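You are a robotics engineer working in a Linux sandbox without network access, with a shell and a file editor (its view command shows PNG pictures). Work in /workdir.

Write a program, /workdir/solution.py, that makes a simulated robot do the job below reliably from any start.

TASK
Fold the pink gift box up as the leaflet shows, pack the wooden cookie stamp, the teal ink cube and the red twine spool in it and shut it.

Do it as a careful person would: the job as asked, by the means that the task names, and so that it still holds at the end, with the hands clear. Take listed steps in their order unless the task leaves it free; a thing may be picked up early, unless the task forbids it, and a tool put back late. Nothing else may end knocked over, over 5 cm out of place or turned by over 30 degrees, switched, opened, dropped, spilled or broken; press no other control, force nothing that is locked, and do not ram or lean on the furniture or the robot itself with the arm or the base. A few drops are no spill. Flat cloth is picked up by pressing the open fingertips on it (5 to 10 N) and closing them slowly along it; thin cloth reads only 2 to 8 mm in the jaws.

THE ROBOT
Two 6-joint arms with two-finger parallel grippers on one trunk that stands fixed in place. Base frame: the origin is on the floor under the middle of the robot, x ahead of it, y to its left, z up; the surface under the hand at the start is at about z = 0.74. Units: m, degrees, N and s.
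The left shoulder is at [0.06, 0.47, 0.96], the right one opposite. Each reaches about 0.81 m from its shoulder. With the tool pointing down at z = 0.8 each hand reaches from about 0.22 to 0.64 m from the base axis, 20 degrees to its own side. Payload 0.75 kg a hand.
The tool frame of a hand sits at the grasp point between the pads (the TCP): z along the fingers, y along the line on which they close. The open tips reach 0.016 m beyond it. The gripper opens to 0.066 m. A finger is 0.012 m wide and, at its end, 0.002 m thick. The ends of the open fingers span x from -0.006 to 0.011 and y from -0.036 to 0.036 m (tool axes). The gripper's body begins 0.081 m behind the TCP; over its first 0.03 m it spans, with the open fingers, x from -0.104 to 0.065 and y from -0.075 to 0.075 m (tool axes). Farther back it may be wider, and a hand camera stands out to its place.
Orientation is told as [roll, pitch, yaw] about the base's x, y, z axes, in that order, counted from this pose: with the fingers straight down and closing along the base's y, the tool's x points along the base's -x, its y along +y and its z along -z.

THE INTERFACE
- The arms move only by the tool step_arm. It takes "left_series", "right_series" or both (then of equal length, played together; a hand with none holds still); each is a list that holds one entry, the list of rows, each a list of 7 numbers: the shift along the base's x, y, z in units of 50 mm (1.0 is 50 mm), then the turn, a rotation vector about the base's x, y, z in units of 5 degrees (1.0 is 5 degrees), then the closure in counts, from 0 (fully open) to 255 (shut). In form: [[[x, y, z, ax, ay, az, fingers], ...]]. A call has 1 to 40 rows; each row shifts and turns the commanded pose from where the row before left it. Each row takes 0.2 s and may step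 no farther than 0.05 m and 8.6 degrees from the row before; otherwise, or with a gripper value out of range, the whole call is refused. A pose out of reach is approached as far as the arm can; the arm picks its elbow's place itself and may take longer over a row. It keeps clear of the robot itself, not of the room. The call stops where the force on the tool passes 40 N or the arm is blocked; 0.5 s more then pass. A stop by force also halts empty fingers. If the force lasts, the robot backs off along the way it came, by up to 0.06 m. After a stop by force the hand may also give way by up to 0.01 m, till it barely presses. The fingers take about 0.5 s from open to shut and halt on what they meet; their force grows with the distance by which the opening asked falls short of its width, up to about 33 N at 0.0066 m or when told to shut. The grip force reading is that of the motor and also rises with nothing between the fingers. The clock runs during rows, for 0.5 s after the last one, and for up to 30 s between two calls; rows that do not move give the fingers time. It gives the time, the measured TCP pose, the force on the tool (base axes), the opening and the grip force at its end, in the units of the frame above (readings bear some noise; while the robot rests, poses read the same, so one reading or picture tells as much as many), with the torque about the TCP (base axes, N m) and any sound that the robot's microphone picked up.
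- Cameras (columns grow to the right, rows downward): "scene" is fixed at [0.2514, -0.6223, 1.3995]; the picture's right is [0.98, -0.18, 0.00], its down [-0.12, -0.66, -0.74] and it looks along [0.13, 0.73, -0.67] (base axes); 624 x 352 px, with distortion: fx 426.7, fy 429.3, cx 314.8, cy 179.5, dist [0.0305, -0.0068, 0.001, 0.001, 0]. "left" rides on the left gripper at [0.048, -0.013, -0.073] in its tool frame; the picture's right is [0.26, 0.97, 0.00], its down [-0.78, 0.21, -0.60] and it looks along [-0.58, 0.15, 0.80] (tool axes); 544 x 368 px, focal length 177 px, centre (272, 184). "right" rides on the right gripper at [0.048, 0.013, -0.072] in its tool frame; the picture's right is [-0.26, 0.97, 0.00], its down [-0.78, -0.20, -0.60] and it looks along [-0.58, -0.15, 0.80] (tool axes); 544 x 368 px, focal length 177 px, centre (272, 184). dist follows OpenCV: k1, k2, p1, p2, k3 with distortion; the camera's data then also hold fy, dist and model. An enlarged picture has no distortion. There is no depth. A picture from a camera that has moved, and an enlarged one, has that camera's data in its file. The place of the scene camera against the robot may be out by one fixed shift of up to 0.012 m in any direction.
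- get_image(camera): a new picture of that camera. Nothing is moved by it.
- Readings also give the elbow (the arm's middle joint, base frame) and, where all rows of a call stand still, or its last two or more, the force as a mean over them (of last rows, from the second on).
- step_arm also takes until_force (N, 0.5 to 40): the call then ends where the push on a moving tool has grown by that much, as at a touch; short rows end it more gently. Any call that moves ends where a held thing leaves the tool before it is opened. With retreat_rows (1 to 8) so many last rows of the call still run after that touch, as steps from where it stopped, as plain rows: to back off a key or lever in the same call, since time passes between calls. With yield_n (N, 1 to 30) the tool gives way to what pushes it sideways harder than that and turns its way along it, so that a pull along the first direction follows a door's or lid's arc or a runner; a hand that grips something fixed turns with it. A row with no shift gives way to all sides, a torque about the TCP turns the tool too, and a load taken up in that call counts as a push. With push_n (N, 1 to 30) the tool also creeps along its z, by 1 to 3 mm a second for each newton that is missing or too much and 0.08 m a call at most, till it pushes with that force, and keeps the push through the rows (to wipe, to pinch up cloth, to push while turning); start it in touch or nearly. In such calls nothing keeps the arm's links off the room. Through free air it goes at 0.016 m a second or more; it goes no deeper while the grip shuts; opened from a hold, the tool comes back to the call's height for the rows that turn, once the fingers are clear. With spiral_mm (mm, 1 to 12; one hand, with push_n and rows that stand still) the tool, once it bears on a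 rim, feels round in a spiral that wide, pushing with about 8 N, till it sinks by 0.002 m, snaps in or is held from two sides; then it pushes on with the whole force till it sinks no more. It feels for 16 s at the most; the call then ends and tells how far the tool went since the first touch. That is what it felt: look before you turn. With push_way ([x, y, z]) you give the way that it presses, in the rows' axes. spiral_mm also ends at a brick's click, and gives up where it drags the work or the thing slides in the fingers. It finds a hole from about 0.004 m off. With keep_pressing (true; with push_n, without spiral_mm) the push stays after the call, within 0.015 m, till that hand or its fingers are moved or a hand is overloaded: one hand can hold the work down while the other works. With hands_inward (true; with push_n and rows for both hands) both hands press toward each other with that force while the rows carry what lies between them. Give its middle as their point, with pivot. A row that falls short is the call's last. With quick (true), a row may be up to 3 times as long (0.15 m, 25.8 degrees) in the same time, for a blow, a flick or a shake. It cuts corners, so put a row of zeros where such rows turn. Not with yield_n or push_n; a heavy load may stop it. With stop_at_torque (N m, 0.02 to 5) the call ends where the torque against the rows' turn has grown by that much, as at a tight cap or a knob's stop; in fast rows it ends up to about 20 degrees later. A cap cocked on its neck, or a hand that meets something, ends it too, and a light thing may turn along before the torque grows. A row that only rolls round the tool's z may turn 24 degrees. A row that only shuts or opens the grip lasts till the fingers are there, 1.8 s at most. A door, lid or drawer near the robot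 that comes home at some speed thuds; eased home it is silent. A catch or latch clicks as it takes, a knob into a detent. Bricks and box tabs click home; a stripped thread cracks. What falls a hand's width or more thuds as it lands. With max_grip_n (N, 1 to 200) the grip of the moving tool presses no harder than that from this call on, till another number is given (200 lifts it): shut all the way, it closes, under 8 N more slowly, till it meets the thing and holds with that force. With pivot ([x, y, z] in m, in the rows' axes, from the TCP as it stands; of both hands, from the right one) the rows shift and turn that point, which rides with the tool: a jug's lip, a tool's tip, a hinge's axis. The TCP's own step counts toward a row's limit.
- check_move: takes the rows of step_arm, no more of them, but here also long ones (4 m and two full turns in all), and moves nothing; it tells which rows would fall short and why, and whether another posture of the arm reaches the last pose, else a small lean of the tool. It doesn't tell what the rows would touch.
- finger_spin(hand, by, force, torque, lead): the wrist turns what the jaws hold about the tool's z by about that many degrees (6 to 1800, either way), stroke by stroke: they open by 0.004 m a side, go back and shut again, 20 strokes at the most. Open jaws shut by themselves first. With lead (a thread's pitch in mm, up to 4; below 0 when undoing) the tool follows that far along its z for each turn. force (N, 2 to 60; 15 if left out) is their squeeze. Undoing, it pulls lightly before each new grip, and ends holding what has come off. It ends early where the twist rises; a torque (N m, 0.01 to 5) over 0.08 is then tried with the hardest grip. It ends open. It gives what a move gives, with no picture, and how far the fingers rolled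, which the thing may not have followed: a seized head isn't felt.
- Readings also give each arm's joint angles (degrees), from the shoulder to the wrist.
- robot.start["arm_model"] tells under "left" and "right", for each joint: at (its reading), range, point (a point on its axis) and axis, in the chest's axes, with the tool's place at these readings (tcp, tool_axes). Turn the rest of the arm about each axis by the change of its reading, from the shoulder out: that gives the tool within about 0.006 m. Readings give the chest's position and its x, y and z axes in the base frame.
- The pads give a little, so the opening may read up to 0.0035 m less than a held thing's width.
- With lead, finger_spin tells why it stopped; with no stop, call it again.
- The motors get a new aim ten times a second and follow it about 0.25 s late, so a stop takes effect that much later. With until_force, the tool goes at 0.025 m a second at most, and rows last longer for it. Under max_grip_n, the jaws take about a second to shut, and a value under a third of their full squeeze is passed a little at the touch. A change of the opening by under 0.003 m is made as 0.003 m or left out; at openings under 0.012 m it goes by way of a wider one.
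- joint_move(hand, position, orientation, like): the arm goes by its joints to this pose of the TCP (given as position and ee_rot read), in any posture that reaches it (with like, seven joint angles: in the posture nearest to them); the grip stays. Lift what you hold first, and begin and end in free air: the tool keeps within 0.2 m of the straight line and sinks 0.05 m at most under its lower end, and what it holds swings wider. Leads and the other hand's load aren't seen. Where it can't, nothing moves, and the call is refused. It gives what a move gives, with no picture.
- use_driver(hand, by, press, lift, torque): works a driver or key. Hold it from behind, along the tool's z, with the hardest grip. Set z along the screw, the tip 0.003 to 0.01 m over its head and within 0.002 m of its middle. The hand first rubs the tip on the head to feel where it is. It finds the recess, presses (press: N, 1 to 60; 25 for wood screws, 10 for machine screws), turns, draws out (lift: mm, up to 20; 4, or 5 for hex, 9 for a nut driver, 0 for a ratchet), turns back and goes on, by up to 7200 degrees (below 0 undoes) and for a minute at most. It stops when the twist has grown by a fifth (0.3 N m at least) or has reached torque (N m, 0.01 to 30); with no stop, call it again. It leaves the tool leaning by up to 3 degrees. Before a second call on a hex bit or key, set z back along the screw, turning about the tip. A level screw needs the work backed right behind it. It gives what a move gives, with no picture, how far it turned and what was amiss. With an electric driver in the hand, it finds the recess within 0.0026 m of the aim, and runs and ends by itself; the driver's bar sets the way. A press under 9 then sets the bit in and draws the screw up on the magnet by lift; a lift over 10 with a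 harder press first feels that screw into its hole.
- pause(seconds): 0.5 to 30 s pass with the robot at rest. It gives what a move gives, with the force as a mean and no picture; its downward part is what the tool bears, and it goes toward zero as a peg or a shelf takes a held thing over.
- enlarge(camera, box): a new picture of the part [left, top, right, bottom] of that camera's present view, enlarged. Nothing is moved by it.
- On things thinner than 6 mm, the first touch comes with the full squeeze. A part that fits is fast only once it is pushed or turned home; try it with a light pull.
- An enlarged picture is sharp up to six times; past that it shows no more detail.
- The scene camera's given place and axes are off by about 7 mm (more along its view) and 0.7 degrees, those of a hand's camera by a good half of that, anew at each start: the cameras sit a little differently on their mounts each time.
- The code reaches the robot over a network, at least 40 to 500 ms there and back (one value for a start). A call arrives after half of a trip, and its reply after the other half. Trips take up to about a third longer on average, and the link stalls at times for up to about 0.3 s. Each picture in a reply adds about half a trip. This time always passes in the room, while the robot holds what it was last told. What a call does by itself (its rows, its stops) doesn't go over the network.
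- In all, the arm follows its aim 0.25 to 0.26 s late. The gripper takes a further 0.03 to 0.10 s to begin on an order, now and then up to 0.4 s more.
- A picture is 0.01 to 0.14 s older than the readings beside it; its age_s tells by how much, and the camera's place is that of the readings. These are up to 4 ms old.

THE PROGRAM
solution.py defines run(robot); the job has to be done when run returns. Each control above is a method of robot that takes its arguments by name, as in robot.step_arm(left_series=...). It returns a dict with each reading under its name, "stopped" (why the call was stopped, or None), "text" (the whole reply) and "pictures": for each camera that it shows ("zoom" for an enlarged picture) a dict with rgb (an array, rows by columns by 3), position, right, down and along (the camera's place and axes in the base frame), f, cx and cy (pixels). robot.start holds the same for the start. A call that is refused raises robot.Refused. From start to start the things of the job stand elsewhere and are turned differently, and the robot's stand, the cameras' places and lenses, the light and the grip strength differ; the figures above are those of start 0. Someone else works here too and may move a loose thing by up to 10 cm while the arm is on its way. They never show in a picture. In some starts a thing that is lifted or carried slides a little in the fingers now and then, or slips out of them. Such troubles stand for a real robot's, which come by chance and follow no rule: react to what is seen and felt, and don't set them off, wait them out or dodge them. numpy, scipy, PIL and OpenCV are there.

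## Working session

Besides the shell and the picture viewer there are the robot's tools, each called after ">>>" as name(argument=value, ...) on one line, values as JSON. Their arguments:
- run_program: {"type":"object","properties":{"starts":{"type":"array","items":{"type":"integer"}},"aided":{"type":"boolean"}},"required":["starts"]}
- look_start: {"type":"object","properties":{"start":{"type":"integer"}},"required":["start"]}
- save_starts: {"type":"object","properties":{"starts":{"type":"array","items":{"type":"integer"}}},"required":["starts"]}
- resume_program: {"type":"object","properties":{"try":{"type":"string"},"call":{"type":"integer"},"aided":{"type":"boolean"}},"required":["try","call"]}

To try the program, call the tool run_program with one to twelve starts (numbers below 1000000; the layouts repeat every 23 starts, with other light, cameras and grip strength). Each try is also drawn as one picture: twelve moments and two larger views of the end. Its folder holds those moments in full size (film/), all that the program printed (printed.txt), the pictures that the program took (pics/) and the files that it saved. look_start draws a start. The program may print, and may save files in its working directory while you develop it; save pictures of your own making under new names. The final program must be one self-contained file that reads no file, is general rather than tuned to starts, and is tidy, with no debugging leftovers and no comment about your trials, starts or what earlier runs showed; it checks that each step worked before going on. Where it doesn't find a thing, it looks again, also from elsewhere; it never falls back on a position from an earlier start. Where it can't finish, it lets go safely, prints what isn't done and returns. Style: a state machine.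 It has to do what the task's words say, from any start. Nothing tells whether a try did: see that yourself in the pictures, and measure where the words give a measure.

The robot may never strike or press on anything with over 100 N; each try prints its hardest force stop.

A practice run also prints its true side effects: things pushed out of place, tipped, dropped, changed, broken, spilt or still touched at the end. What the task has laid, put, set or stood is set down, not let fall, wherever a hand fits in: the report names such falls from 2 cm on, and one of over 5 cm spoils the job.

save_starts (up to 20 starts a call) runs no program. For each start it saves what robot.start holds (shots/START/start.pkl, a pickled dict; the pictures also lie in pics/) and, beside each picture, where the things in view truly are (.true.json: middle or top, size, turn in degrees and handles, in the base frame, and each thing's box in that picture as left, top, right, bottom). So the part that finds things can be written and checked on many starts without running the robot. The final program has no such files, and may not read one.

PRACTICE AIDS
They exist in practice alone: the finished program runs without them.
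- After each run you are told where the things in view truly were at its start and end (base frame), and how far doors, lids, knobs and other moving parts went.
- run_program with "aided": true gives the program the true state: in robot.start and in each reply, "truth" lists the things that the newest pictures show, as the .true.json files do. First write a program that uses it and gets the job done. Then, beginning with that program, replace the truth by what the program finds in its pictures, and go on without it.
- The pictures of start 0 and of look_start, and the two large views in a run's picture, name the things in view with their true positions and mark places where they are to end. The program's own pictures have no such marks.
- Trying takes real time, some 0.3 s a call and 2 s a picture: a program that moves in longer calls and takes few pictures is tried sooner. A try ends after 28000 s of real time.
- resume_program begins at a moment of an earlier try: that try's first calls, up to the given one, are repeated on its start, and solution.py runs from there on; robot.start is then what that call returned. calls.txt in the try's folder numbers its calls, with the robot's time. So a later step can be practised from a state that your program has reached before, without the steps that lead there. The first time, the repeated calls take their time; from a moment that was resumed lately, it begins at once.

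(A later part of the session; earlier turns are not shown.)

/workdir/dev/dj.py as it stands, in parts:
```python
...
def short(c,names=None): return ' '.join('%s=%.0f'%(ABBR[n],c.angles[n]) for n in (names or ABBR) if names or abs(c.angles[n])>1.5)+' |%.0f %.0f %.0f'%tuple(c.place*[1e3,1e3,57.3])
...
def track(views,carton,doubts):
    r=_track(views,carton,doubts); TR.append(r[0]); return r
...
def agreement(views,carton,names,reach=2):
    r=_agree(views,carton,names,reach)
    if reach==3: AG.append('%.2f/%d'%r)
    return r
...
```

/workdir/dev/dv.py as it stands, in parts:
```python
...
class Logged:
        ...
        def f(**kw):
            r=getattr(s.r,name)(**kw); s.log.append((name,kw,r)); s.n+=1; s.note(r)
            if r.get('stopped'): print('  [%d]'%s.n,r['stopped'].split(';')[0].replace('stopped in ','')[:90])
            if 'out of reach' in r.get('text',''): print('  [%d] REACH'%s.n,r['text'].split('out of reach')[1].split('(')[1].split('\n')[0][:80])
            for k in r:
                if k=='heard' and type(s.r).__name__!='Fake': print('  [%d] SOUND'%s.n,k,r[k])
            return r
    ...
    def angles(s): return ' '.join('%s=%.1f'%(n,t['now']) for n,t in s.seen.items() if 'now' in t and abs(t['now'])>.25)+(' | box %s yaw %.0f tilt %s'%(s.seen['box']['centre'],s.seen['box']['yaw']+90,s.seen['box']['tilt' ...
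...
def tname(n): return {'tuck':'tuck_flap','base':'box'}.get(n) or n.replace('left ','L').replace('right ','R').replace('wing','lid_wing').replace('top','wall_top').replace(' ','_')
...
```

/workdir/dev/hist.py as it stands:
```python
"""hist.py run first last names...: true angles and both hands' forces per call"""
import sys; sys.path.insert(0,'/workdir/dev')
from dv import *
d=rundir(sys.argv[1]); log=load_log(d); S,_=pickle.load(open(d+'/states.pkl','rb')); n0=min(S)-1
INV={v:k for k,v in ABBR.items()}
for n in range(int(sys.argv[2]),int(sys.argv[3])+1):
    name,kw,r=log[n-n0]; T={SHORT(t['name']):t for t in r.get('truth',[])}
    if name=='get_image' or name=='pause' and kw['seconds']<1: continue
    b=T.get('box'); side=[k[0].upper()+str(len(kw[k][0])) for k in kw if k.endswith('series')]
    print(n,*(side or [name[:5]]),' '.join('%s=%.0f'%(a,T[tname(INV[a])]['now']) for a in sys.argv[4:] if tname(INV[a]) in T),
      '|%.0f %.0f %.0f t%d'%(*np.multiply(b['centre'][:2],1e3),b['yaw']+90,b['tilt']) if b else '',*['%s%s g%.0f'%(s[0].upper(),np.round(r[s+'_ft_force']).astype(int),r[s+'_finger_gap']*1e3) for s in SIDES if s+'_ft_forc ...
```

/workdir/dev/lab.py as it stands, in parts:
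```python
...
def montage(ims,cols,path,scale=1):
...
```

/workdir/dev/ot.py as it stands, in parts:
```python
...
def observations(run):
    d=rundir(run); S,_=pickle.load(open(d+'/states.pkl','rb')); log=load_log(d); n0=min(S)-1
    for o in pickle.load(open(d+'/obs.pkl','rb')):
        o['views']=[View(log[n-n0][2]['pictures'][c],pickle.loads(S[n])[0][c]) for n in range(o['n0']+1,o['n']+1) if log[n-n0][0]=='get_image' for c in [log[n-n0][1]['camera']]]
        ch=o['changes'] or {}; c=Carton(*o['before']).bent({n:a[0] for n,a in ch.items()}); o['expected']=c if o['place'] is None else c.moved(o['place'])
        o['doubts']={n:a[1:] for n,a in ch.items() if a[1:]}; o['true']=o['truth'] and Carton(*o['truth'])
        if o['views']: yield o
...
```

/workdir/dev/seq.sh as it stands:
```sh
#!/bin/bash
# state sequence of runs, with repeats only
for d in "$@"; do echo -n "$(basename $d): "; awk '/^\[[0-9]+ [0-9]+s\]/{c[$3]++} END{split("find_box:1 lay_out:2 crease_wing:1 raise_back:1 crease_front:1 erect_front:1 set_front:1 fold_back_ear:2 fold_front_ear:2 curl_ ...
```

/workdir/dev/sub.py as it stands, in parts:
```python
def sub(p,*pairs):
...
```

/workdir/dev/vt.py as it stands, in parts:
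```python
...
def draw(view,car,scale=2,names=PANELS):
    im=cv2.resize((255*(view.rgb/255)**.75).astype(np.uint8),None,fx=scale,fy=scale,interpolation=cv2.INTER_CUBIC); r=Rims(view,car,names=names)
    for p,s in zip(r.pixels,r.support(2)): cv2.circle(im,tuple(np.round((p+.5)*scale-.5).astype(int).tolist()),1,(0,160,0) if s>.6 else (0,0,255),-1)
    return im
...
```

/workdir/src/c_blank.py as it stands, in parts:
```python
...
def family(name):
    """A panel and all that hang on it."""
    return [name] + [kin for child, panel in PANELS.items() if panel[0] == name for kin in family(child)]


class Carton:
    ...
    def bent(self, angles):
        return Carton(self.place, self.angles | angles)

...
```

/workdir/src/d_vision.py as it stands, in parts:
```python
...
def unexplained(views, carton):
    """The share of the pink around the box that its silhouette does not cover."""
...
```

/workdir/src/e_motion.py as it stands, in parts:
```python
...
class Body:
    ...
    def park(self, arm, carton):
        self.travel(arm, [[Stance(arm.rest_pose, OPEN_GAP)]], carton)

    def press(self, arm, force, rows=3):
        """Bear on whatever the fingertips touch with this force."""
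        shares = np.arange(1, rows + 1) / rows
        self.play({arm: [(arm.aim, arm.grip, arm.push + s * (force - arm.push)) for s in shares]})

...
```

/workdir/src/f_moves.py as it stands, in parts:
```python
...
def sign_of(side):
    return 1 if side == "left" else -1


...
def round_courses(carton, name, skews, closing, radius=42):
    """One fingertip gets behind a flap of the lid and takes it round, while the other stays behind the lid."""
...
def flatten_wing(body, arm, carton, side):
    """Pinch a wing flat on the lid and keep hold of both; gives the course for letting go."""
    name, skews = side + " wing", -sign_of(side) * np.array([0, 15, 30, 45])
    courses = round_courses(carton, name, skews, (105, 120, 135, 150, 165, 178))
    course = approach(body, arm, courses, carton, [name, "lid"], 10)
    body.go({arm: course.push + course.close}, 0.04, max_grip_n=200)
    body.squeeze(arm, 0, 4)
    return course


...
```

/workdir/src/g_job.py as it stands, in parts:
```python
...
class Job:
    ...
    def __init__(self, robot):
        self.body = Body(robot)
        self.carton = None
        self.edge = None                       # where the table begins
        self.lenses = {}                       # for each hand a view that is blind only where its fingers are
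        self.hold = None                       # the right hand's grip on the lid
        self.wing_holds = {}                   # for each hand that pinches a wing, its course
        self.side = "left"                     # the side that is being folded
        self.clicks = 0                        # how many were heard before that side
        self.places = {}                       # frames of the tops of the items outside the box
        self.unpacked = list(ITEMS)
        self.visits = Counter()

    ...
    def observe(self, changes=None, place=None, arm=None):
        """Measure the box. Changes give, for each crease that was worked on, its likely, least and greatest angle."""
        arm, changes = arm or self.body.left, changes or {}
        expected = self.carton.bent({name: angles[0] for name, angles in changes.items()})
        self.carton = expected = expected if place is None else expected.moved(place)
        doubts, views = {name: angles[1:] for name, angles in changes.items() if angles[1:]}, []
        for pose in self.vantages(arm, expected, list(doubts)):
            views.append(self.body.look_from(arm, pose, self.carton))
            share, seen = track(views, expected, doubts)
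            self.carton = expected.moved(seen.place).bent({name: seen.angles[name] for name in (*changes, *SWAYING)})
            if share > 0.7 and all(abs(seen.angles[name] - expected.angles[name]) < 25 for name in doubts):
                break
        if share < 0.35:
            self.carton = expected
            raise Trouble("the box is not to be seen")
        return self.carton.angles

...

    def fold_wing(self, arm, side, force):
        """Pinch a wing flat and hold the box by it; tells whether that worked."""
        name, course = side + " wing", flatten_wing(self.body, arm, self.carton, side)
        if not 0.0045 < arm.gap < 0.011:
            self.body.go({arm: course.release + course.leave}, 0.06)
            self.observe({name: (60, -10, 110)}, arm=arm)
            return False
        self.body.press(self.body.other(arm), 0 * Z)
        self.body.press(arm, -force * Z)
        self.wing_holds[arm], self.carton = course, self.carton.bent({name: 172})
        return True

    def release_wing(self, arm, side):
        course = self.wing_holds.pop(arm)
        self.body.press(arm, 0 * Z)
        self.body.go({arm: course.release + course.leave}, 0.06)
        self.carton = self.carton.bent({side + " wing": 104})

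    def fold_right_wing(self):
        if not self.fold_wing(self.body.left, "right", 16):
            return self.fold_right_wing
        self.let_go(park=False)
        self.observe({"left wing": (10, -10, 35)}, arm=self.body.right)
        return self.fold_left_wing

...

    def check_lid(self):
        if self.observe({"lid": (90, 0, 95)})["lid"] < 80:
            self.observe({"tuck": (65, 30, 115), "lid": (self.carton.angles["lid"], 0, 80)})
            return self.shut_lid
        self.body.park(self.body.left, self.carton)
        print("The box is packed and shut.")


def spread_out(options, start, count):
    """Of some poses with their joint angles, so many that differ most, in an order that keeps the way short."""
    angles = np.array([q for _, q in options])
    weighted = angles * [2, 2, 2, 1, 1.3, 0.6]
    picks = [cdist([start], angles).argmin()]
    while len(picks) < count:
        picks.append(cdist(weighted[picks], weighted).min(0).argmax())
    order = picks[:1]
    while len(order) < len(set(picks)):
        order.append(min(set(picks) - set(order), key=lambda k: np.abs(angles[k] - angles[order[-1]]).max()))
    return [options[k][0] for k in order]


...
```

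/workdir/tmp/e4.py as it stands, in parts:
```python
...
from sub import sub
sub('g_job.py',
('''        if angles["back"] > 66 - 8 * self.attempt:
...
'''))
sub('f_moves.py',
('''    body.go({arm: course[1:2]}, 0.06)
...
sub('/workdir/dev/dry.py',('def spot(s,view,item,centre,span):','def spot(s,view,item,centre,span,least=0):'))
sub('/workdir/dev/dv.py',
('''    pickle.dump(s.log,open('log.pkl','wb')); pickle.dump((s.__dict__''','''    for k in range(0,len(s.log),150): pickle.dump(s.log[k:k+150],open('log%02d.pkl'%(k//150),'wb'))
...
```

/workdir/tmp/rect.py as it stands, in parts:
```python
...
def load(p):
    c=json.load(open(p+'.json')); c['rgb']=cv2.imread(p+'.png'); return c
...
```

```bash
cd /workdir; sed -n '/shut_lid/,$p' runs/087_start25/trace.txt | cut -c1-150; grep -n "def transfer" -A8 dev/dv.py; for s in 49 52 55 63 32 30 34 36 38 39 42; do dev/seq.sh runs/087_start$s; done
```

```text
[655 1295s] shut_lid
fault: swing_lid_shut
  [678] row 3 (left hand): the force on the tool passed its limit at 43 N (the readings are from a
shut_lid: a hand was stopped on its way
[688 1353s] check_lid
     lid=3 tuck=83 Lt=85 Li=95 Lw=-4 Rt=82 Ri=98 |458 233 -184  ~ 0.16 0.74 0.74 err 1.5 0.3 -0.2 tuck83:+7 Lw-4:+108 Rt82:+3
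     lid=3 tuck=83 Lt=80 |458 233 -184  ~ 0.62 0.75 err 0.9 1.1 0.3 lid3:+4 Lt80:+5 Lw-4:+108 Rt82:+3
[705 1385s] shut_lid
[730 1427s] check_lid
     lid=66 tuck=104 Lw=-24 |465 233 -184  ~ 0.56 0.67 0.69 err 0.6 1.0 0.1 F90:-17 tuck104:-14 Lw-24:+128 Rt82:+3
     lid=66 tuck=104 |465 233 -184  ~ 0.53 0.78 0.52 err 0.4 1.3 0.1 F90:-7 tuck104:-12 Lw-24:+128 Rt82:+3
[748 1467s] shut_lid
shut_lid: the left hand has missed the tuck
     lid=52 tuck=90 Lw=-15 |442 234 -182  ~ 0.83 err 3.0 2.0 -0.1 F90:-11 lid52:+11 Lw-15:+119 Rt82:+3
[769 1507s] shut_lid
[796 1553s] check_lid
     lid=79 tuck=99 Lw=-33 |438 234 -184  ~ 0.64 0.72 err 2.0 0.7 0.1 F90:-28 B91:+3 lid79:+11 tuck99:-9 Lw-33:+137 Rt82:+3
The box is packed and shut.
[803 1567s] end, real 1918s
169:def transfer(body,arm,item,course):
170-    J=sys._getframe(1).f_locals['self']; print('    ',arm.side,(course.place[0].pose[:2,3]*1e3).round(),why(body,arm,course,J.carton)); return _transfer(body,arm,item,course)
087_start49: crease_front=2 
087_start52: crease_front=2 fold_left_wing=2 
087_start55: crease_front=2 
087_start63: crease_front=2 
087_start32: crease_front=2 
087_start30: find_box=2 raise_back=2 crease_front=2 fetch_item=6 
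087_start34: crease_wing=2 crease_front=3 fetch_item=6 
087_start36: crease_front=2 fetch_item=6 
087_start38: find_box=2 raise_back=2 crease_front=2 fetch_item=6 
087_start39: crease_front=2 fold_front_ear=3 
087_start42: crease_front=2 fetch_item=6 
```

View /workdir/runs/087_start25/film.png

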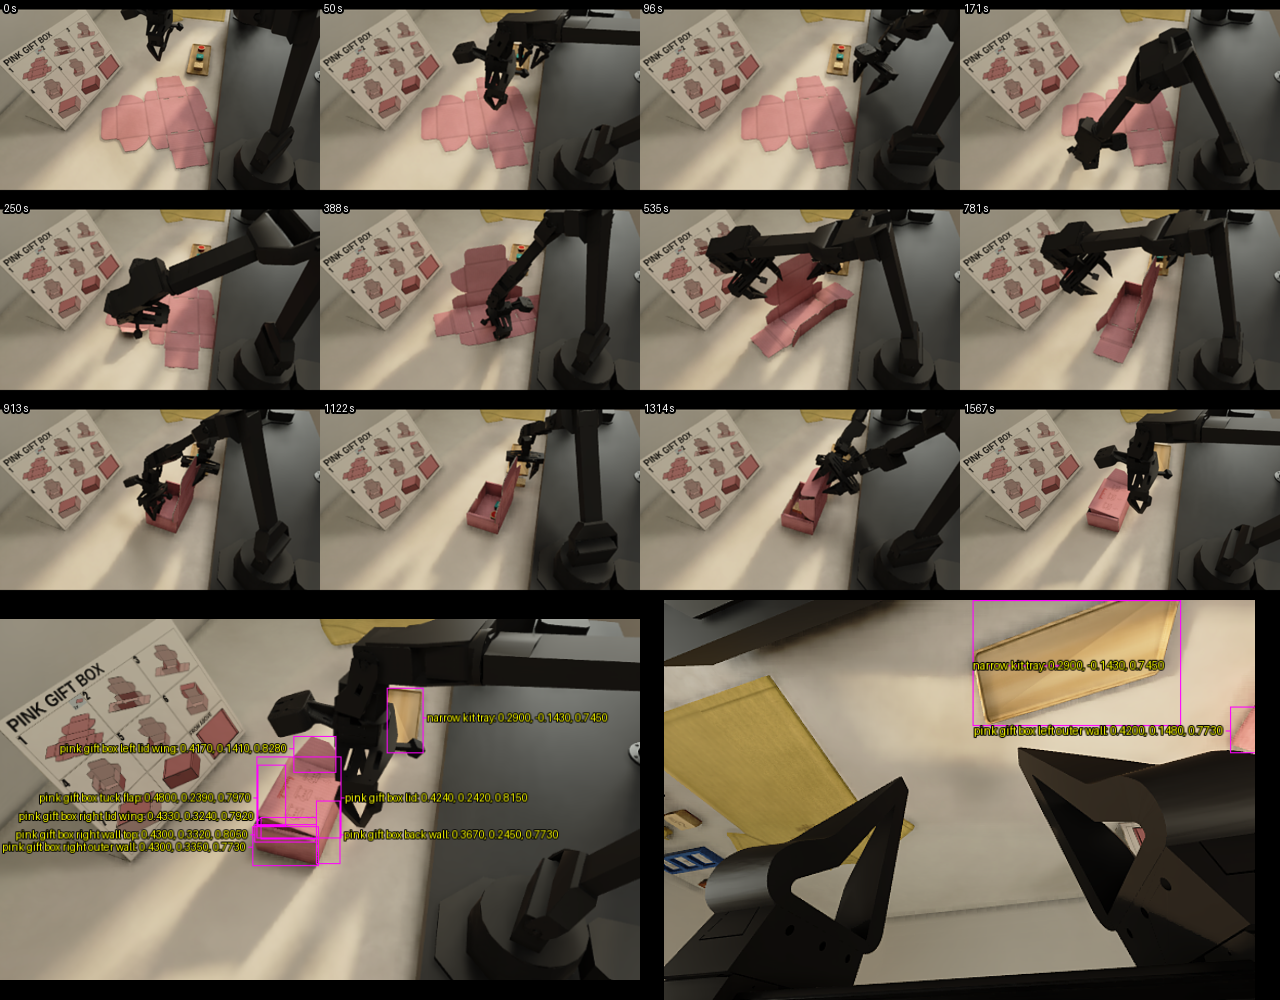

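```bash
cd /workdir; python3 dev/hist.py 87.25 664 690 lid tuck Lw Rw | cut -c1-130; echo; sed -n '/fold_right_wing/,/check_lid/p' runs/087_start52/trace.txt | cut -c1-150; head -12 runs/087_start30/trace.txt | cut -c1-150;  head -8 runs/087_start38/trace.txt | cut -c1-150
```

```text
664 L2 lid=3 tuck=91 Lw=-14 Rw=89 |369 239 175 t2 L[ 0 -1  5] g66 R[ 0 -1  9] g2
665 L1 lid=2 tuck=104 Lw=-13 Rw=89 |369 239 174 t1 L[ 2 -1  7] g55 R[0 0 8] g2
666 L6 lid=1 tuck=140 Lw=-13 Rw=89 |370 238 174 t0 L[-1 -2  3] g33 R[1 0 8] g2
667 R3 lid=0 tuck=141 Lw=-12 Rw=89 |371 237 173 t0 L[ 0 -1  3] g33 R[ 0 -4 -3] g2
668 R12 lid=-2 tuck=143 Lw=-4 Rw=89 |374 237 174 t0 L[-2 -1  1] g30 R[ 3  7 -7] g59
669 L5 lid=-1 tuck=110 Lw=-4 Rw=89 |374 238 173 t0 L[0 1 2] g66 R[ 4  6 -5] g59
670 L1 lid=-0 tuck=112 Lw=-4 Rw=89 |374 238 173 t0 L[1 0 5] g66 R[ 4  8 -5] g59
671 L5 lid=5 tuck=114 Lw=-4 Rw=89 |377 237 174 t0 L[-7  4  0] g66 R[ 3  6 -5] g59
672 L5 lid=2 tuck=83 Lw=-4 Rw=89 |402 234 174 t0 L[-7  4  0] g66 R[ 3  6 -5] g59
673 L5 lid=16 tuck=87 Lw=-4 Rw=89 |411 232 174 t0 L[-10   6  12] g66 R[ 2  5 -4] g59
674 L3 lid=4 tuck=99 Lw=-4 Rw=89 |425 232 177 t0 L[ 6 -4  1] g66 R[ 3  5 -4] g59
675 L2 lid=-3 tuck=98 Lw=-4 Rw=89 |433 235 180 t0 L[ 5 -5  3] g66 R[ 3  5 -4] g59
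676 L1 lid=-4 tuck=98 Lw=-4 Rw=89 |434 235 181 t0 L[-3  2 25] g66 R[ 3  4 -4] g59
677 L2 lid=1 tuck=102 Lw=-4 Rw=89 |438 233 181 t0 L[-14   9  30] g66 R[ 3  6 -4] g59
678 L3 lid=1 tuck=101 Lw=-4 Rw=89 |438 233 181 t0 L[1 0 4] g66 R[-1 -2  0] g59
679 R2 lid=1 tuck=98 Lw=-4 Rw=89 |438 233 181 t0 L[1 0 2] g66 R[ 4  6 -6] g59
680 L3 lid=1 tuck=92 Lw=-4 Rw=89 |438 233 181 t0 L[-1  1 -4] g66 R[ 2  5 -5] g59
681 L3 lid=1 tuck=91 Lw=-4 Rw=89 |438 233 181 t0 L[-1  0 -4] g66 R[ 3  5 -4] g59
682 L5 lid=2 tuck=83 Lw=-4 Rw=89 |439 233 181 t0 L[ 0 -1 -4] g66 R[ 4  4 -6] g59
683 R3 lid=2 tuck=83 Lw=-4 Rw=89 |439 233 181 t0 L[ 0 -1 -4] g66 R[ 2  4 -5] g59
684 R3 lid=2 tuck=83 Lw=-4 Rw=89 |439 233 181 t0 L[ 0 -1 -5] g66 R[ 0 -1  0] g66
685 R5 lid=2 tuck=83 Lw=-4 Rw=89 |439 233 181 t0 L[ 0 -1 -3] g66 R[ 4  7 -6] g66
686 R9 lid=2 tuck=83 Lw=-4 Rw=89 |439 233 181 t0 L[ 1 -1 -5] g66 R[ 1  1 -4] g66
687 joint lid=2 tuck=83 Lw=-4 Rw=89 |439 233 181 t0 L[ 1 -1 -4] g66 R[ 1  0 -4] g66
688 R21 lid=2 tuck=83 Lw=-4 Rw=89 |439 233 181 t0 L[ 1 -2 -2] g66 R[ 0  1 -4] g66
689 L10 lid=3 tuck=83 Lw=-4 Rw=89 |445 241 177 t0 L[-10   1  -2] g66 R[ 0  1 -3] g66
690 joint lid=3 tuck=83 Lw=-4 Rw=89 |445 241 177 t0 L[-1  1  2] g66 R[ 0  0 -4] g66

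[613 1374s] fold_right_wing
     Lt=85 Li=95 Lw=0 Rt=80 Ri=99 Rw=172 |366 213 -192  ~ 0.94 err -0.5 -0.2 0.5 lid-1:+5 Lw0:+23 Rt80:+4 Ri99:-4
[629 1410s] fold_left_wing
     Lw=9 |361 214 -194  ~ 0.96 0.96 err 1.8 -0.1 0.2 Rt80:+4 Ri99:-4
[647 1448s] fold_left_wing
     tuck=53 Lt=81 Li=99 Lw=172 Rt=85 Ri=95 Rw=104 |363 220 -191 tilt1 ~ 0.98 err 2.0 -1.4 -0.3 Lt81:+4 Li99:-4
[663 1480s] shut_lid
  [672] row 1 (left hand): the held thing left the tool
[693 1542s] check_lid
[0 0s] find_box
[6 4s] calibrate
  calib 9 misfit 0.19 [[-1.5, -0.6, 0.7, 2.9, -0.1, -1.1], [-0.7, -0.2, -0.2, 2.8, -0.3, -2.6]]
[55 109s] find_box
[61 115s] calibrate
  calib 14 misfit 0.29 [[-1.6, -0.6, 0.8, 3.0, 0.0, -1.1], [-0.6, -0.1, -0.4, 2.8, -0.3, -2.8]]
  gauge [-0.29  1.87]
[106 220s] find_items
     cube 1.20 [ 476. -134.] err 1 2 yaw 1 tilt0
     spool 1.06 [ 455. -207.] err 0 1 yaw -29 tilt0
     stamp 1.29 [496. -62.] err 0 2 yaw -2 tilt0
[110 234s] lay_out
[0 0s] find_box
[6 4s] calibrate
  calib 11 misfit 0.21 [[-0.7, -0.2, 0.2, 0.7, 0.4, -0.8], [-1.2, -0.6, 0.4, 5.1, -2.1, -0.1]]
[61 113s] find_box
[67 119s] calibrate
  calib 14 misfit 0.23 [[-1.0, -0.2, 0.2, 0.6, 0.4, -0.8], [-1.2, -0.3, -0.0, 5.1, -2.1, -0.2]]
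  gauge [2.86 4.34]
[118 231s] find_items
```

```bash
cd /workdir; sed -n '/crease_tuck/,/shut_lid/p' runs/087_start25/trace.txt | cut -c1-150; python3 dev/hist.py 87.25 622 664 lid tuck Lw Rw | cut -c1-130; python3 dev/hist.py 87.52 614 663 lid tuck Lw Rw | cut -c1-130
```

```text
[568 1147s] crease_tuck
     Rt=81 |361 223 -189  ~ 0.98 err 2.5 -0.8 0.0 Lt80:+5 Li99:-4 Rt81:+4
     Rt=85 |362 223 -189  ~ 0.99 err 0.3 -1.0 -0.1 Lt80:+5 Li99:-4 chk 0.97/188
     tuck=58 Lw=-1 |369 216 -193  ~ 0.97 err 2.1 -1.3 0.4 Lt80:+5 Li99:-4
[607 1205s] fold_right_wing
     Lt=85 Li=95 Lw=0 Rt=82 Ri=98 Rw=172 |372 214 -193  ~ 0.96 err -0.9 -0.0 -0.4 Lw0:+29 Rt82:+3
[624 1233s] fold_left_wing
     Lw=-4 |378 219 -190  ~ 0.99 err -0.5 0.3 -0.4 lid0:+3 Lw-4:+63 Rt82:+3
[639 1258s] fold_left_wing
     lid=5 tuck=58 Lt=80 Li=99 Lw=-14 Rt=85 Ri=95 Rw=89 |378 234 -185 tilt4 ~ 0.98 err 5.2 -1.3 -0.5 F90:+6 Lt80:+5 Li99:-4 Lw-14:+186
[655 1295s] shut_lid
622 R8 lid=-0 tuck=58 Lw=0 Rw=172 |360 220 168 t0 L[ 2  6 18] g7 R[-1 -1 -5] g66
625 R5 lid=-0 tuck=58 Lw=0 Rw=172 |360 220 168 t0 L[ 2  6 18] g7 R[1 2 4] g13
626 joint lid=-0 tuck=58 Lw=0 Rw=172 |360 220 168 t0 L[ 1  5 18] g7 R[1 2 4] g13
627 R6 lid=-0 tuck=58 Lw=0 Rw=172 |360 220 168 t0 L[ 2  5 18] g7 R[1 1 4] g13
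628 R4 lid=-0 tuck=58 Lw=0 Rw=172 |360 220 168 t0 L[ 1  4 17] g7 R[-3 -7  3] g13
629 R2 lid=-0 tuck=58 Lw=0 Rw=172 |360 220 168 t0 L[ 1  5 19] g7 R[-1 -8  4] g13
630 R2 lid=-0 tuck=58 Lw=0 Rw=172 |360 220 168 t0 L[ 1  6 18] g7 R[-2 -5  4] g13
631 R2 lid=-0 tuck=58 Lw=0 Rw=172 |360 220 168 t0 L[ 1  4 20] g7 R[ 3  6 -4] g13
632 R18 lid=0 tuck=58 Lw=-9 Rw=172 |366 226 172 t0 L[ 3  8 17] g7 R[ -8 -27   9] g6
633 R4 lid=0 tuck=58 Lw=-10 Rw=172 |365 226 172 t0 L[ 3  8 17] g7 R[ -7 -25  10] g2
634 R12 lid=0 tuck=58 Lw=-4 Rw=172 |365 226 172 t0 L[ 2  8 16] g7 R[ 4  7 -5] g59
635 R3 lid=0 tuck=58 Lw=-4 Rw=172 |365 226 172 t0 L[ 2  7 16] g7 R[-2 -1 -5] g66
636 joint lid=0 tuck=58 Lw=-4 Rw=172 |365 226 172 t0 L[ 1  7 16] g7 R[-1  0 -5] g66
637 R8 lid=0 tuck=58 Lw=-4 Rw=172 |365 226 172 t0 L[ 2  7 17] g7 R[ 0 -1 -4] g66
640 R16 lid=0 tuck=58 Lw=-4 Rw=172 |365 226 172 t0 L[ 2  6 16] g7 R[2 1 4] g37
641 joint lid=0 tuck=58 Lw=-4 Rw=172 |365 225 172 t0 L[ 2  6 16] g7 R[0 1 3] g37
642 R13 lid=0 tuck=58 Lw=-4 Rw=172 |365 225 172 t0 L[ 2  6 16] g7 R[2 1 2] g37
643 R4 lid=0 tuck=58 Lw=-4 Rw=172 |365 225 172 t0 L[ 1  6 16] g7 R[-3 -7  4] g37
644 R2 lid=0 tuck=58 Lw=-4 Rw=172 |365 225 172 t0 L[ 1  5 16] g7 R[-4 -8  4] g37
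645 R2 lid=0 tuck=58 Lw=-4 Rw=172 |365 225 172 t0 L[ 2  6 15] g7 R[0 1 2] g37
646 R2 lid=0 tuck=58 Lw=-4 Rw=172 |365 225 172 t0 L[ 2  6 17] g7 R[1 1 3] g37
647 R18 lid=0 tuck=58 Lw=-25 Rw=172 |376 236 179 t0 L[ 4  9 15] g9 R[ -7 -24   8] g7
648 R4 lid=1 tuck=58 Lw=-25 Rw=172 |376 237 179 t0 L[ 3 11 15] g9 R[ -6 -27   8] g7
649 L3 lid=1 tuck=58 Lw=-19 Rw=172 |375 237 177 t0 L[ 2 14 -5] g8 R[ -7 -23   7] g3
650 R3 lid=1 tuck=58 Lw=-18 Rw=172 |374 237 176 t0 L[ 2 11 -8] g8 R[ 0 -9 10] g3
651 L3 lid=1 tuck=58 Lw=-18 Rw=172 |374 237 176 t0 L[ 2 11 -9] g8 R[ 0 -7  8] g3
652 L12 lid=6 tuck=58 Lw=-15 Rw=89 |370 240 176 t5 L[ 0 -1 -4] g59 R[-2 -5  8] g3
653 L14 lid=5 tuck=58 Lw=-15 Rw=89 |370 240 175 t4 L[-10   2  -3] g66 R[-1 -3  7] g2
656 L40 lid=3 tuck=58 Lw=-14 Rw=89 |369 239 175 t2 L[ 0 -1  3] g53 R[ 0 -2  9] g2
657 L1 lid=3 tuck=58 Lw=-14 Rw=89 |369 239 175 t2 L[0 0 4] g53 R[ 0 -1  9] g2
658 L4 lid=3 tuck=58 Lw=-14 Rw=89 |369 239 175 t2 L[-1  0  3] g53 R[-1 -2  8] g2
659 L2 lid=3 tuck=58 Lw=-14 Rw=89 |369 239 175 t2 L[ 3 -5 -2] g53 R[ 0 -2  9] g2
660 L2 lid=3 tuck=58 Lw=-14 Rw=89 |369 239 175 t2 L[-1  2 -1] g53 R[-1 -2  8] g2
661 L2 lid=3 tuck=58 Lw=-14 Rw=89 |369 239 175 t2 L[ 2 -2 -2] g53 R[ 0 -2  9] g2
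662 L4 lid=3 tuck=67 Lw=-14 Rw=89 |369 239 175 t2 L[ 0 -1  5] g66 R[ 0 -1  8] g2
663 L2 lid=3 tuck=78 Lw=-14 Rw=89 |369 239 175 t2 L[ 0 -1  6] g66 R[-1 -2  8] g2
664 L2 lid=3 tuck=91 Lw=-14 Rw=89 |369 239 175 t2 L[ 0 -1  5] g66 R[ 0 -1  9] g2
614 L13 lid=-1 tuck=53 Lw=-2 Rw=0 |362 212 168 t0 L[ 7  1 -4] g0 R[ 1  0 10] g2
615 L4 lid=-1 tuck=53 Lw=-2 Rw=0 |362 212 168 t0 L[2 1 4] g0 R[ 0  0 10] g2
616 L2 lid=-1 tuck=53 Lw=-2 Rw=0 |362 212 168 t0 L[-6  0  3] g0 R[-1  0  9] g2
617 L2 lid=-1 tuck=53 Lw=-2 Rw=0 |362 212 168 t0 L[-4  0 -1] g0 R[ 0  0 10] g2
618 L21 lid=-1 tuck=53 Lw=0 Rw=172 |363 211 168 t0 L[9 6 0] g8 R[-1 -5 11] g2
619 L4 lid=-1 tuck=53 Lw=0 Rw=172 |363 212 168 t0 L[7 5 0] g8 R[-1 -1 12] g2
620 R3 lid=-1 tuck=53 Lw=0 Rw=172 |363 212 168 t0 L[5 6 0] g8 R[-3 -7 -2] g2
621 L3 lid=-1 tuck=53 Lw=0 Rw=172 |363 212 168 t0 L[-1  5 17] g8 R[-2 -6 -4] g2
622 R3 lid=-1 tuck=53 Lw=0 Rw=172 |363 212 168 t0 L[-2  5 17] g8 R[-1 -7 -4] g2
623 R3 lid=-1 tuck=53 Lw=0 Rw=172 |363 212 168 t0 L[ 0  4 16] g8 R[-1 -3 -2] g40
624 R5 lid=-1 tuck=53 Lw=0 Rw=172 |363 212 168 t0 L[ 0  5 16] g8 R[ 3  8 -5] g40
625 R4 lid=-1 tuck=53 Lw=0 Rw=172 |363 211 168 t0 L[ 0  4 17] g8 R[ 0 -1 -5] g66
626 joint lid=-1 tuck=53 Lw=0 Rw=172 |363 211 168 t0 L[ 0  4 16] g8 R[-1  0 -4] g66
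627 R7 lid=-1 tuck=53 Lw=0 Rw=172 |363 211 168 t0 L[ 0  4 16] g8 R[-2  0 -4] g66
630 R4 lid=-1 tuck=53 Lw=0 Rw=172 |363 211 168 t0 L[ 1  4 16] g8 R[2 1 4] g9
631 joint lid=-1 tuck=53 Lw=0 Rw=172 |363 211 168 t0 L[ 0  4 16] g8 R[3 0 3] g9
632 R10 lid=-1 tuck=53 Lw=0 Rw=172 |363 211 168 t0 L[ 1  4 16] g8 R[-2 -5  6] g9
633 R4 lid=-0 tuck=53 Lw=13 Rw=172 |363 214 167 t0 L[ 0  5 16] g8 R[ -5 -18   8] g9
634 R2 lid=0 tuck=53 Lw=21 Rw=172 |362 214 167 t1 L[ 0  7 16] g8 R[ -3 -18   8] g10
635 R2 lid=0 tuck=53 Lw=22 Rw=172 |362 214 167 t1 L[ 0  8 15] g8 R[ -2 -16   8] g10
636 R2 lid=1 tuck=53 Lw=22 Rw=172 |361 214 166 t1 L[-1  8 16] g8 R[ 1 -9  7] g10
637 R19 lid=0 tuck=53 Lw=6 Rw=172 |361 216 166 t0 L[ 2  9 13] g8 R[ -8 -27   9] g7
638 R4 lid=0 tuck=53 Lw=3 Rw=172 |362 217 166 t0 L[ 2  9 14] g8 R[ -8 -25   8] g2
639 R12 lid=0 tuck=53 Lw=4 Rw=172 |359 212 165 t0 L[ 0  5 12] g8 R[ 4  6 -7] g59
640 R10 lid=0 tuck=53 Lw=9 Rw=172 |359 212 165 t0 L[ 1  3 13] g8 R[-1 -2 -5] g66
641 joint lid=0 tuck=53 Lw=9 Rw=172 |359 212 165 t0 L[ 0  4 12] g8 R[ 0 -1 -6] g66
642 R10 lid=0 tuck=53 Lw=9 Rw=172 |359 212 165 t0 L[ 1  4 12] g8 R[-2  0 -5] g66
645 R11 lid=0 tuck=53 Lw=9 Rw=172 |359 212 165 t0 L[ 1  4 12] g8 R[ 1  1 -1] g66
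648 R5 lid=0 tuck=53 Lw=9 Rw=172 |358 212 165 t0 L[ 1  4 12] g8 R[ 3 11 -2] g0
649 joint lid=0 tuck=53 Lw=9 Rw=172 |358 211 165 t0 L[ 2  4 12] g8 R[ 4  9 -3] g0
650 R7 lid=0 tuck=53 Lw=9 Rw=172 |358 211 165 t0 L[ 2  3 12] g8 R[-2 -7  4] g0
651 R4 lid=0 tuck=53 Lw=9 Rw=172 |358 211 165 t0 L[ 2  3 12] g8 R[-2 -8  4] g0
652 R2 lid=0 tuck=53 Lw=9 Rw=172 |358 211 165 t0 L[ 1  3 12] g8 R[-3 -6  4] g0
653 R2 lid=0 tuck=53 Lw=9 Rw=172 |358 211 165 t0 L[ 1  2 12] g8 R[ 3  8 -4] g0
654 R2 lid=0 tuck=53 Lw=9 Rw=172 |358 211 165 t0 L[ 1  4 11] g8 R[ 2  7 -6] g0
655 R21 lid=0 tuck=53 Lw=172 Rw=172 |363 216 168 t0 L[ 2  5 11] g8 R[ -7 -23   6] g8
656 R4 lid=0 tuck=53 Lw=172 Rw=172 |363 216 168 t0 L[ 1  7 11] g8 R[ -6 -22   6] g8
657 L3 lid=-0 tuck=53 Lw=172 Rw=172 |365 218 167 t1 L[ 1  7 -3] g8 R[ -6 -19   5] g8
658 R3 lid=-0 tuck=53 Lw=172 Rw=172 |365 218 167 t1 L[ 0  6 -4] g8 R[ -3 -10  10] g8
659 L3 lid=-0 tuck=53 Lw=172 Rw=172 |365 218 167 t1 L[ 1  7 -4] g8 R[ -3 -10  11] g8
660 L12 lid=0 tuck=53 Lw=172 Rw=104 |362 218 168 t1 L[-1 -1 -6] g59 R[-3 -6  9] g8
661 L8 lid=0 tuck=53 Lw=172 Rw=104 |362 218 168 t1 L[-11   1  -4] g66 R[-1 -4  9] g8
```

```bash
cd /workdir; for d in runs/086_* runs/087_*; do echo -n "$(basename $d | sed 's/_start/./'):"; grep -A3 "fold_right_wing" $d/trace.txt | grep -m1 "Rw=" | grep -o "Lw-\?[0-9]*:[+-][0-9]*\|lid-\?[0-9]*:[+-][0-9]*" | tr '\n' ' '; echo -n "; "; done; echo; cat dev/ot.py; cat dev/oteval.py | head -30
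```

```text
086.11:lid1:+6 Lw-1:+8 ; 086.14:lid-1:+3 ; 086.23:lid-0:+4 Lw-3:+7 ; 086.24:; 086.26:; 086.27:; 086.28:lid-0:+3 Lw-3:+12 ; 086.29:; 086.31:; 086.35:; 086.40:lid9:+3 ; 086.41:; 087.25:Lw0:+29 ; 087.30:; 087.32:; 087.34:; 087.36:; 087.38:; 087.39:; 087.42:; 087.49:; 087.52:lid-1:+5 Lw0:+23 ; 087.55:lid0:+5 Lw-2:+7 ; 087.63:; 
"""Offline replays of the observations of runs."""
import sys; sys.path.insert(0,'/workdir/dev')
from dj import *
from vt import draw
def observations(run):
    d=rundir(run); S,_=pickle.load(open(d+'/states.pkl','rb')); log=load_log(d); n0=min(S)-1
    for o in pickle.load(open(d+'/obs.pkl','rb')):
        o['views']=[View(log[n-n0][2]['pictures'][c],pickle.loads(S[n])[0][c]) for n in range(o['n0']+1,o['n']+1) if log[n-n0][0]=='get_image' for c in [log[n-n0][1]['camera']]]
        ch=o['changes'] or {}; c=Carton(*o['before']).bent({n:a[0] for n,a in ch.items()}); o['expected']=c if o['place'] is None else c.moved(o['place'])
        o['doubts']={n:a[1:] for n,a in ch.items() if a[1:]}; o['true']=o['truth'] and Carton(*o['truth'])
        if o['views']: yield o
if __name__=='__main__':
    ims=[]; want=[int(x) for x in sys.argv[2:]]
    for k,o in enumerate(observations(sys.argv[1])):
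        if want and k not in want: continue
        sh,c=dv.track(o['views'],o['expected'],o['doubts'])
        print(k,o['n'],len(o['views']),'%.2f'%sh,short(c,list(o['doubts']) or ['back']),'err',o['true'] and diff(c,o['true'],o['seen'],3))
        if want: ims+=[draw(v,c,2,c.shown) for v in o['views'][:1]]
    if want: montage(ims,2,'/workdir/tmp/a.png',.72)
"""oteval.py runs...: error statistics of the tracker on logged observations"""
import sys; sys.path.insert(0,'/workdir/dev')
from ot import *
for run in sys.argv[1:]:
    P=[];A=[];bad=[];S=[]
    for k,o in enumerate(observations(run)):
        if not o['true']: continue
        sh,c=dv.track(o['views'],o['expected'],o['doubts']); t=o['true']; S.append(sh)
        P.append(np.linalg.norm((c.place-t.place)[:2])*1e3)
        for n in {*o['doubts'],'front','back','lid'}:
            if tname(n) in o['seen']:
                e=c.angles[n]-t.angles[n]; A.append(abs(e))
                if abs(e)>4.5: bad.append('%d:%s%.0f%+.0f'%(k,ABBR[n],t.angles[n],e))
    print(run,'n',len(P),'share %.2f/%.2f place %.1f/%.1f angle %.2f'%(np.mean(S),np.min(S),np.mean(P),np.max(P),np.mean(A)),*bad,flush=True)
```

```bash
cd /workdir; python3 - <<'E'
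import sys; sys.path.insert(0,'/workdir/dev')
from ot import *
ims=[]
for run in('87.25','87.52'):
    for k,o in enumerate(observations(run)):
        if 'left wing' in o['doubts'] and o['n']>500 and len(ims)<4:
            sh,c=dv.track(o['views'],o['expected'],o['doubts']); print(run,k,len(o['views']),'%.2f'%sh,c.angles['left wing'],o['true'].angles['left wing'])
            ims.append(draw(o['views'][0],c,2,c.shown))
montage(ims,2,'/workdir/tmp/a.png',.6)
E
```

```text
87.25 31 1 0.96 29.125735448216087 0.5
87.25 32 1 0.99 58.38444963404937 -4.2
87.52 35 1 0.94 23.680386692556503 0.4
87.52 36 2 0.96 10.987400836506968 9.0
```

View /workdir/tmp/a.png

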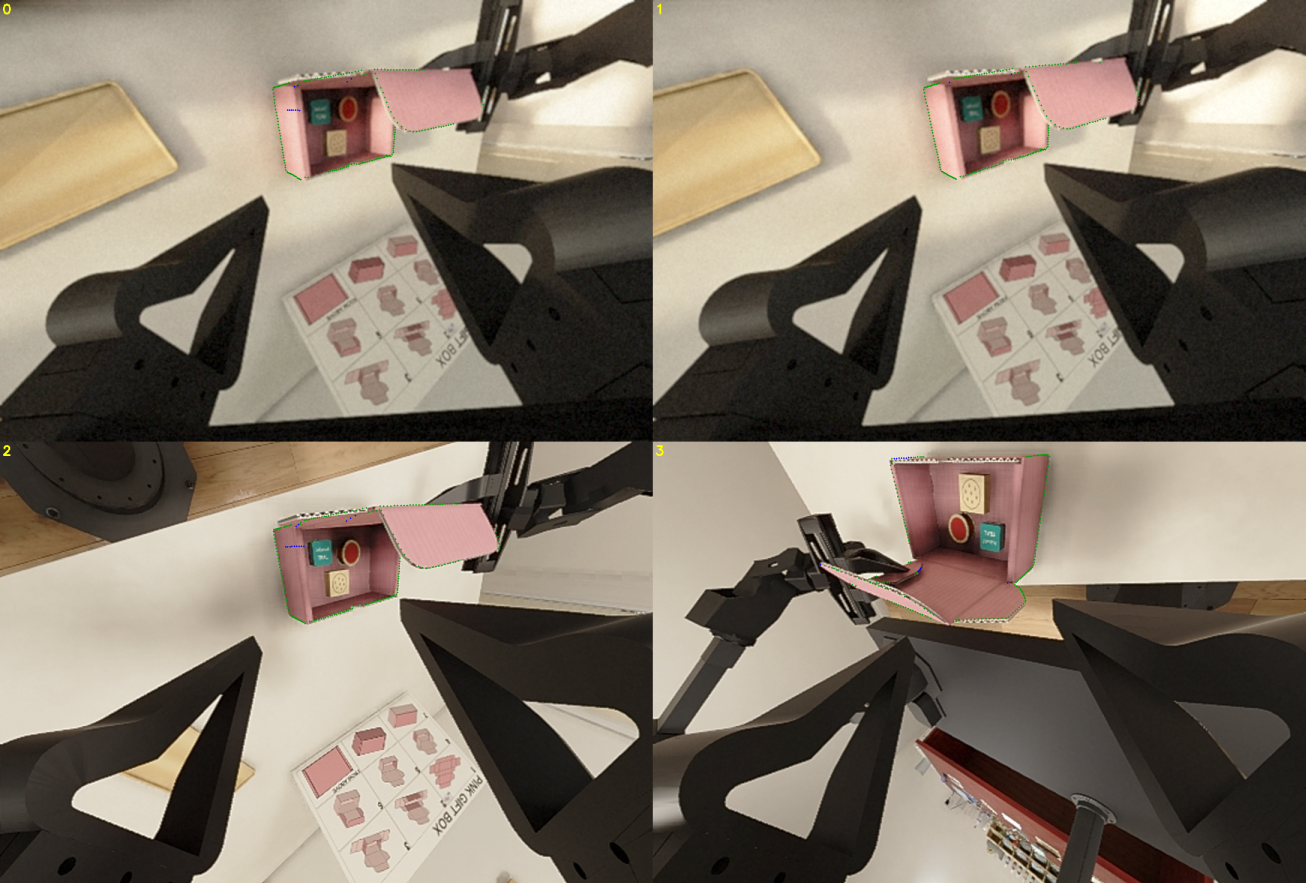

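```bash
cd /workdir; cat > dev/doubts.py <<'E'
"""doubts.py out runs...: support of each doubtful flap against its error"""
import sys; sys.path.insert(0,'/workdir/dev')
from ot import *
out=[]
for run in sys.argv[2:]:
    for k,o in enumerate(observations(run)):
        if not o['true'] or not o['doubts']: continue
        for m in range(1,len(o['views'])+1):
            V=o['views'][:m]; sh,c=dv.track(V,o['expected'],o['doubts'])
            for n in o['doubts']:
                if tname(n) in o['seen']:
                    names=[x for x in family(n) if x in c.shown]
                    s,cnt=dv.agreement(V,c,names) if names else (0,0)
                    out.append((run,k,m,len(o['views']),n,sh,s,cnt,c.angles[n]-o['true'].angles[n],o['true'].angles[n],o['expected'].angles[n]))
pickle.dump(out,open(sys.argv[1],'wb'))
E
export OMP_NUM_THREADS=1 OPENBLAS_NUM_THREADS=1; (python3 dev/doubts.py tmp/d1.pkl 86.11 86.14 86.23 86.24 86.26 86.28 86.29 86.31 & python3 dev/doubts.py tmp/d2.pkl 87.25 87.52 87.55 87.34 87.39 87.30 86.40 86.35; wait); python3 - <<'E'
import pickle,numpy as np,collections
D=pickle.load(open('/workdir/tmp/d1.pkl','rb'))+pickle.load(open('/workdir/tmp/d2.pkl','rb'))
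G=collections.defaultdict(list)
for r in D: G[r[4]].append(r)
for n,R in G.items():
    good=np.array([r[6]*r[7] for r in R if abs(r[8])<=6]); sh=np.array([r[6] for r in R if abs(r[8])<=6])
    print(n,len(R),'good: points p5/p25/p50',np.percentile(good,[5,25,50]).round(),'share p5',np.percentile(sh,5).round(2),'| bad:',' '.join('%s/%d.%d:%+.0f(%.0f/%d)'%(r[0],r[1],r[2],r[8],r[6]*r[7],r[7]) for r in R if abs(r[8])>6))
E
```

```text
left wing 57 good: points p5/p25/p50 [23. 30. 33.] share p5 0.92 | bad: 86.11/29.1:+8(17/25) 86.23/29.1:+7(17/20) 86.28/30.1:+12(10/20) 87.25/1.1:-24(0/0) 87.25/31.1:+29(29/37) 87.25/32.1:+63(27/28) 87.52/35.1:+23(30/44) 87.55/29.1:+7(17/22) 87.30/2.1:-27(1/2) 87.30/2.2:-10(41/42)
back 150 good: points p5/p25/p50 [ 57. 100. 127.] share p5 0.87 | bad: 86.26/18.1:+8(24/80) 86.29/19.1:+9(17/66)
front 80 good: points p5/p25/p50 [ 5. 21. 72.] share p5 0.91 | bad: 
right front ear 16 good: points p5/p25/p50 [ 8. 13. 18.] share p5 0.95 | bad: 
left inner 16 good: points p5/p25/p50 [34. 41. 46.] share p5 0.98 | bad: 
right back ear 2 good: points p5/p25/p50 [5. 6. 7.] share p5 0.44 | bad: 
right inner 17 good: points p5/p25/p50 [31. 54. 56.] share p5 0.96 | bad: 86.26/26.1:+9(39/63) 86.26/28.1:-9(2/2) 86.26/28.2:-9(20/20) 86.29/29.2:-11(20/20)
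tuck 33 good: points p5/p25/p50 [19. 24. 35.] share p5 0.81 | bad: 86.24/30.1:-7(18/32) 87.25/37.1:-16(3/9) 87.25/37.2:-12(35/84) 87.25/37.3:-12(46/48)
right wing 14 good: points p5/p25/p50 [25. 27. 28.] share p5 0.77 | bad: 86.26/37.1:-23(26/26)
lid 26 good: points p5/p25/p50 [41. 41. 45.] share p5 0.63 | bad: 86.31/31.1:-7(43/43) 87.25/34.1:+12(18/70) 87.25/36.1:-62(49/141) 87.25/37.2:-55(167/255) 87.25/39.2:+11(0/0)
left back ear 6 good: points p5/p25/p50 [7. 8. 9.] share p5 0.56 | bad: 
left front ear 3 good: points p5/p25/p50 [22. 36. 53.] share p5 0.98 | bad: 
```

```bash
cd /workdir; grep -n "def fold_wing" -A14 src/g_job.py | head -20; cat > tmp/ed.py <<'E'
import sys; sys.path.insert(0,'/workdir/dev')
from sub import sub
sub('f_moves.py',
('''    """Pinch a wing flat on the lid and keep hold of both; gives the course for letting go."""
    name, skews = side + " wing", -sign_of(side) * np.array([0, 15, 30, 45])
    courses = round_courses(carton, name, skews, (105, 120, 135, 150, 165, 178))
''','''    """Pinch a wing flat on the lid, from behind the lid's plane on, and keep hold; gives the course for letting go."""
    name, skews = side + " wing", -sign_of(side) * np.array([0, 15, 30, 45])
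    carton = carton.bent({name: min(carton.angles[name], -2)})
    courses = round_courses(carton, name, skews, (105, 120, 135, 150, 165, 178))
'''))
sub('g_job.py',
("        self.hold = None                       # the right hand's grip on the lid\n",
 "        self.fit = 0                           # how well the last look bore the box out\n        self.hold = None                       # the right hand's grip on the lid\n"),
("""            share, seen = track(views, expected, doubts)
""","""            self.fit, seen = track(views, expected, doubts)
"""),
("""            if share > 0.7 and all(abs(seen.angles[name] - expected.angles[name]) < 25 for name in doubts):
                break
        if share < 0.35:
""","""            if self.fit > 0.7 and all(abs(seen.angles[name] - expected.angles[name]) < 25
                                      and agreement(views, seen, [name])[0] > 0.6 for name in doubts if name in seen.shown):
                break
        if self.fit < 0.35:
"""),
(("    def fold_wing(self, arm, side, force):","    def release_wing"),'''    def fold_wing(self, arm, side, force):
        """Pinch a wing flat and hold the box by it, in place of the other hand; tells whether that worked."""
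        name, other = side + " wing", self.body.other(arm)
        course, load = flatten_wing(self.body, arm, self.carton, side), other.push
        if 0.0045 < arm.gap < 0.011:
            self.body.press(other, 0 * Z)
            self.body.press(arm, -force * Z)
        if 0.0045 < arm.gap < 0.011:
            self.wing_holds[arm], self.carton = course, self.carton.bent({name: 172})
            return True
        self.body.press(arm, 0 * Z)
        self.body.press(other, load)
        self.body.go({arm: course.release + course.leave}, 0.06)
        self.observe({name: (-8 - 8 * self.attempt,)}, arm=arm)
        self.carton = self.carton.bent({name: min(self.carton.angles[name], -8 - 8 * self.attempt)})
        return False

'''),
("""        self.observe({"left wing": (10, -10, 35)}, arm=self.body.right)
""","""        self.observe(arm=self.body.right)
"""),
(("    def check_lid(self):","def spread_out"),'''    def check_lid(self):
        if self.observe({"lid": (90, 0, 95)})["lid"] < 80:
            self.observe({"tuck": (65, 30, 115), "lid": (self.carton.angles["lid"], 0, 80)})
            return self.shut_lid
        if self.fit < 0.8 and not self.attempt:
            return self.check_lid
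        self.body.park(self.body.left, self.carton)
        print("The box is packed and shut." if self.fit > 0.72 else "Not done: the lid is down, but the box does not look shut.")


'''))
sub('/workdir/dev/dv.py',("    J=sys._getframe(1).f_locals['self'];","    J=next(f.f_locals['self'] for f in map(sys._getframe,(1,2,3,4,5,6,7)) if 'self' in f.f_locals);"))
E
python3 tmp/ed.py; python3 - <<'E'
import sys; sys.path.insert(0,'/workdir/dev')
from ot import *
from vt import draw
ims=[]
for run in('86.29','86.31','87.25','87.52'):
    o=list(observations(run))[-1]
    for m in range(1,len(o['views'])+1):
        V=o['views'][:m]; sh,c=dv.track(V,o['expected'],o['doubts']); print(run,m,'%.2f'%sh,'agree %.2f'%dv.agreement(V,c,c.shown)[0],'unexpl %.3f'%unexplained(V,c),short(c,['lid','front','back']),'lid support %.2f/%d'%dv.agreement(V,c,['lid']))
    ims.append(draw(o['views'][0],c,2,c.shown))
montage(ims,2,'/workdir/tmp/a.png',.6)
E
```

```text
446:    def fold_wing(self, arm, side, force):
447-        """Pinch a wing flat and hold the box by it; tells whether that worked."""
448-        name, course = side + " wing", flatten_wing(self.body, arm, self.carton, side)
449-        if not 0.0045 < arm.gap < 0.011:
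450-            self.body.go({arm: course.release + course.leave}, 0.06)
451-            self.observe({name: (60, -10, 110)}, arm=arm)
452-            return False
453-        self.body.press(self.body.other(arm), 0 * Z)
454-        self.body.press(arm, -force * Z)
455-        self.wing_holds[arm], self.carton = course, self.carton.bent({name: 172})
456-        return True
457-
458-    def release_wing(self, arm, side):
459-        course = self.wing_holds.pop(arm)
460-        self.body.press(arm, 0 * Z)
86.29 1 0.75 agree 0.75 unexpl 0.000 lid=90 F=103 B=91 |369 225 -189 lid support 0.98/46
86.31 1 1.00 agree 1.00 unexpl 0.000 lid=84 F=90 B=91 |358 218 -189 lid support 1.00/43
87.25 1 0.64 agree 0.83 unexpl 0.093 lid=80 F=69 B=89 |440 235 -184 lid support 1.00/6
87.25 2 0.72 agree 0.84 unexpl 0.061 lid=90 F=61 B=94 |440 235 -184 lid support 0.00/0
87.52 1 1.00 agree 1.00 unexpl 0.000 lid=95 F=89 B=89 |361 223 -191 lid support 1.00/41
```

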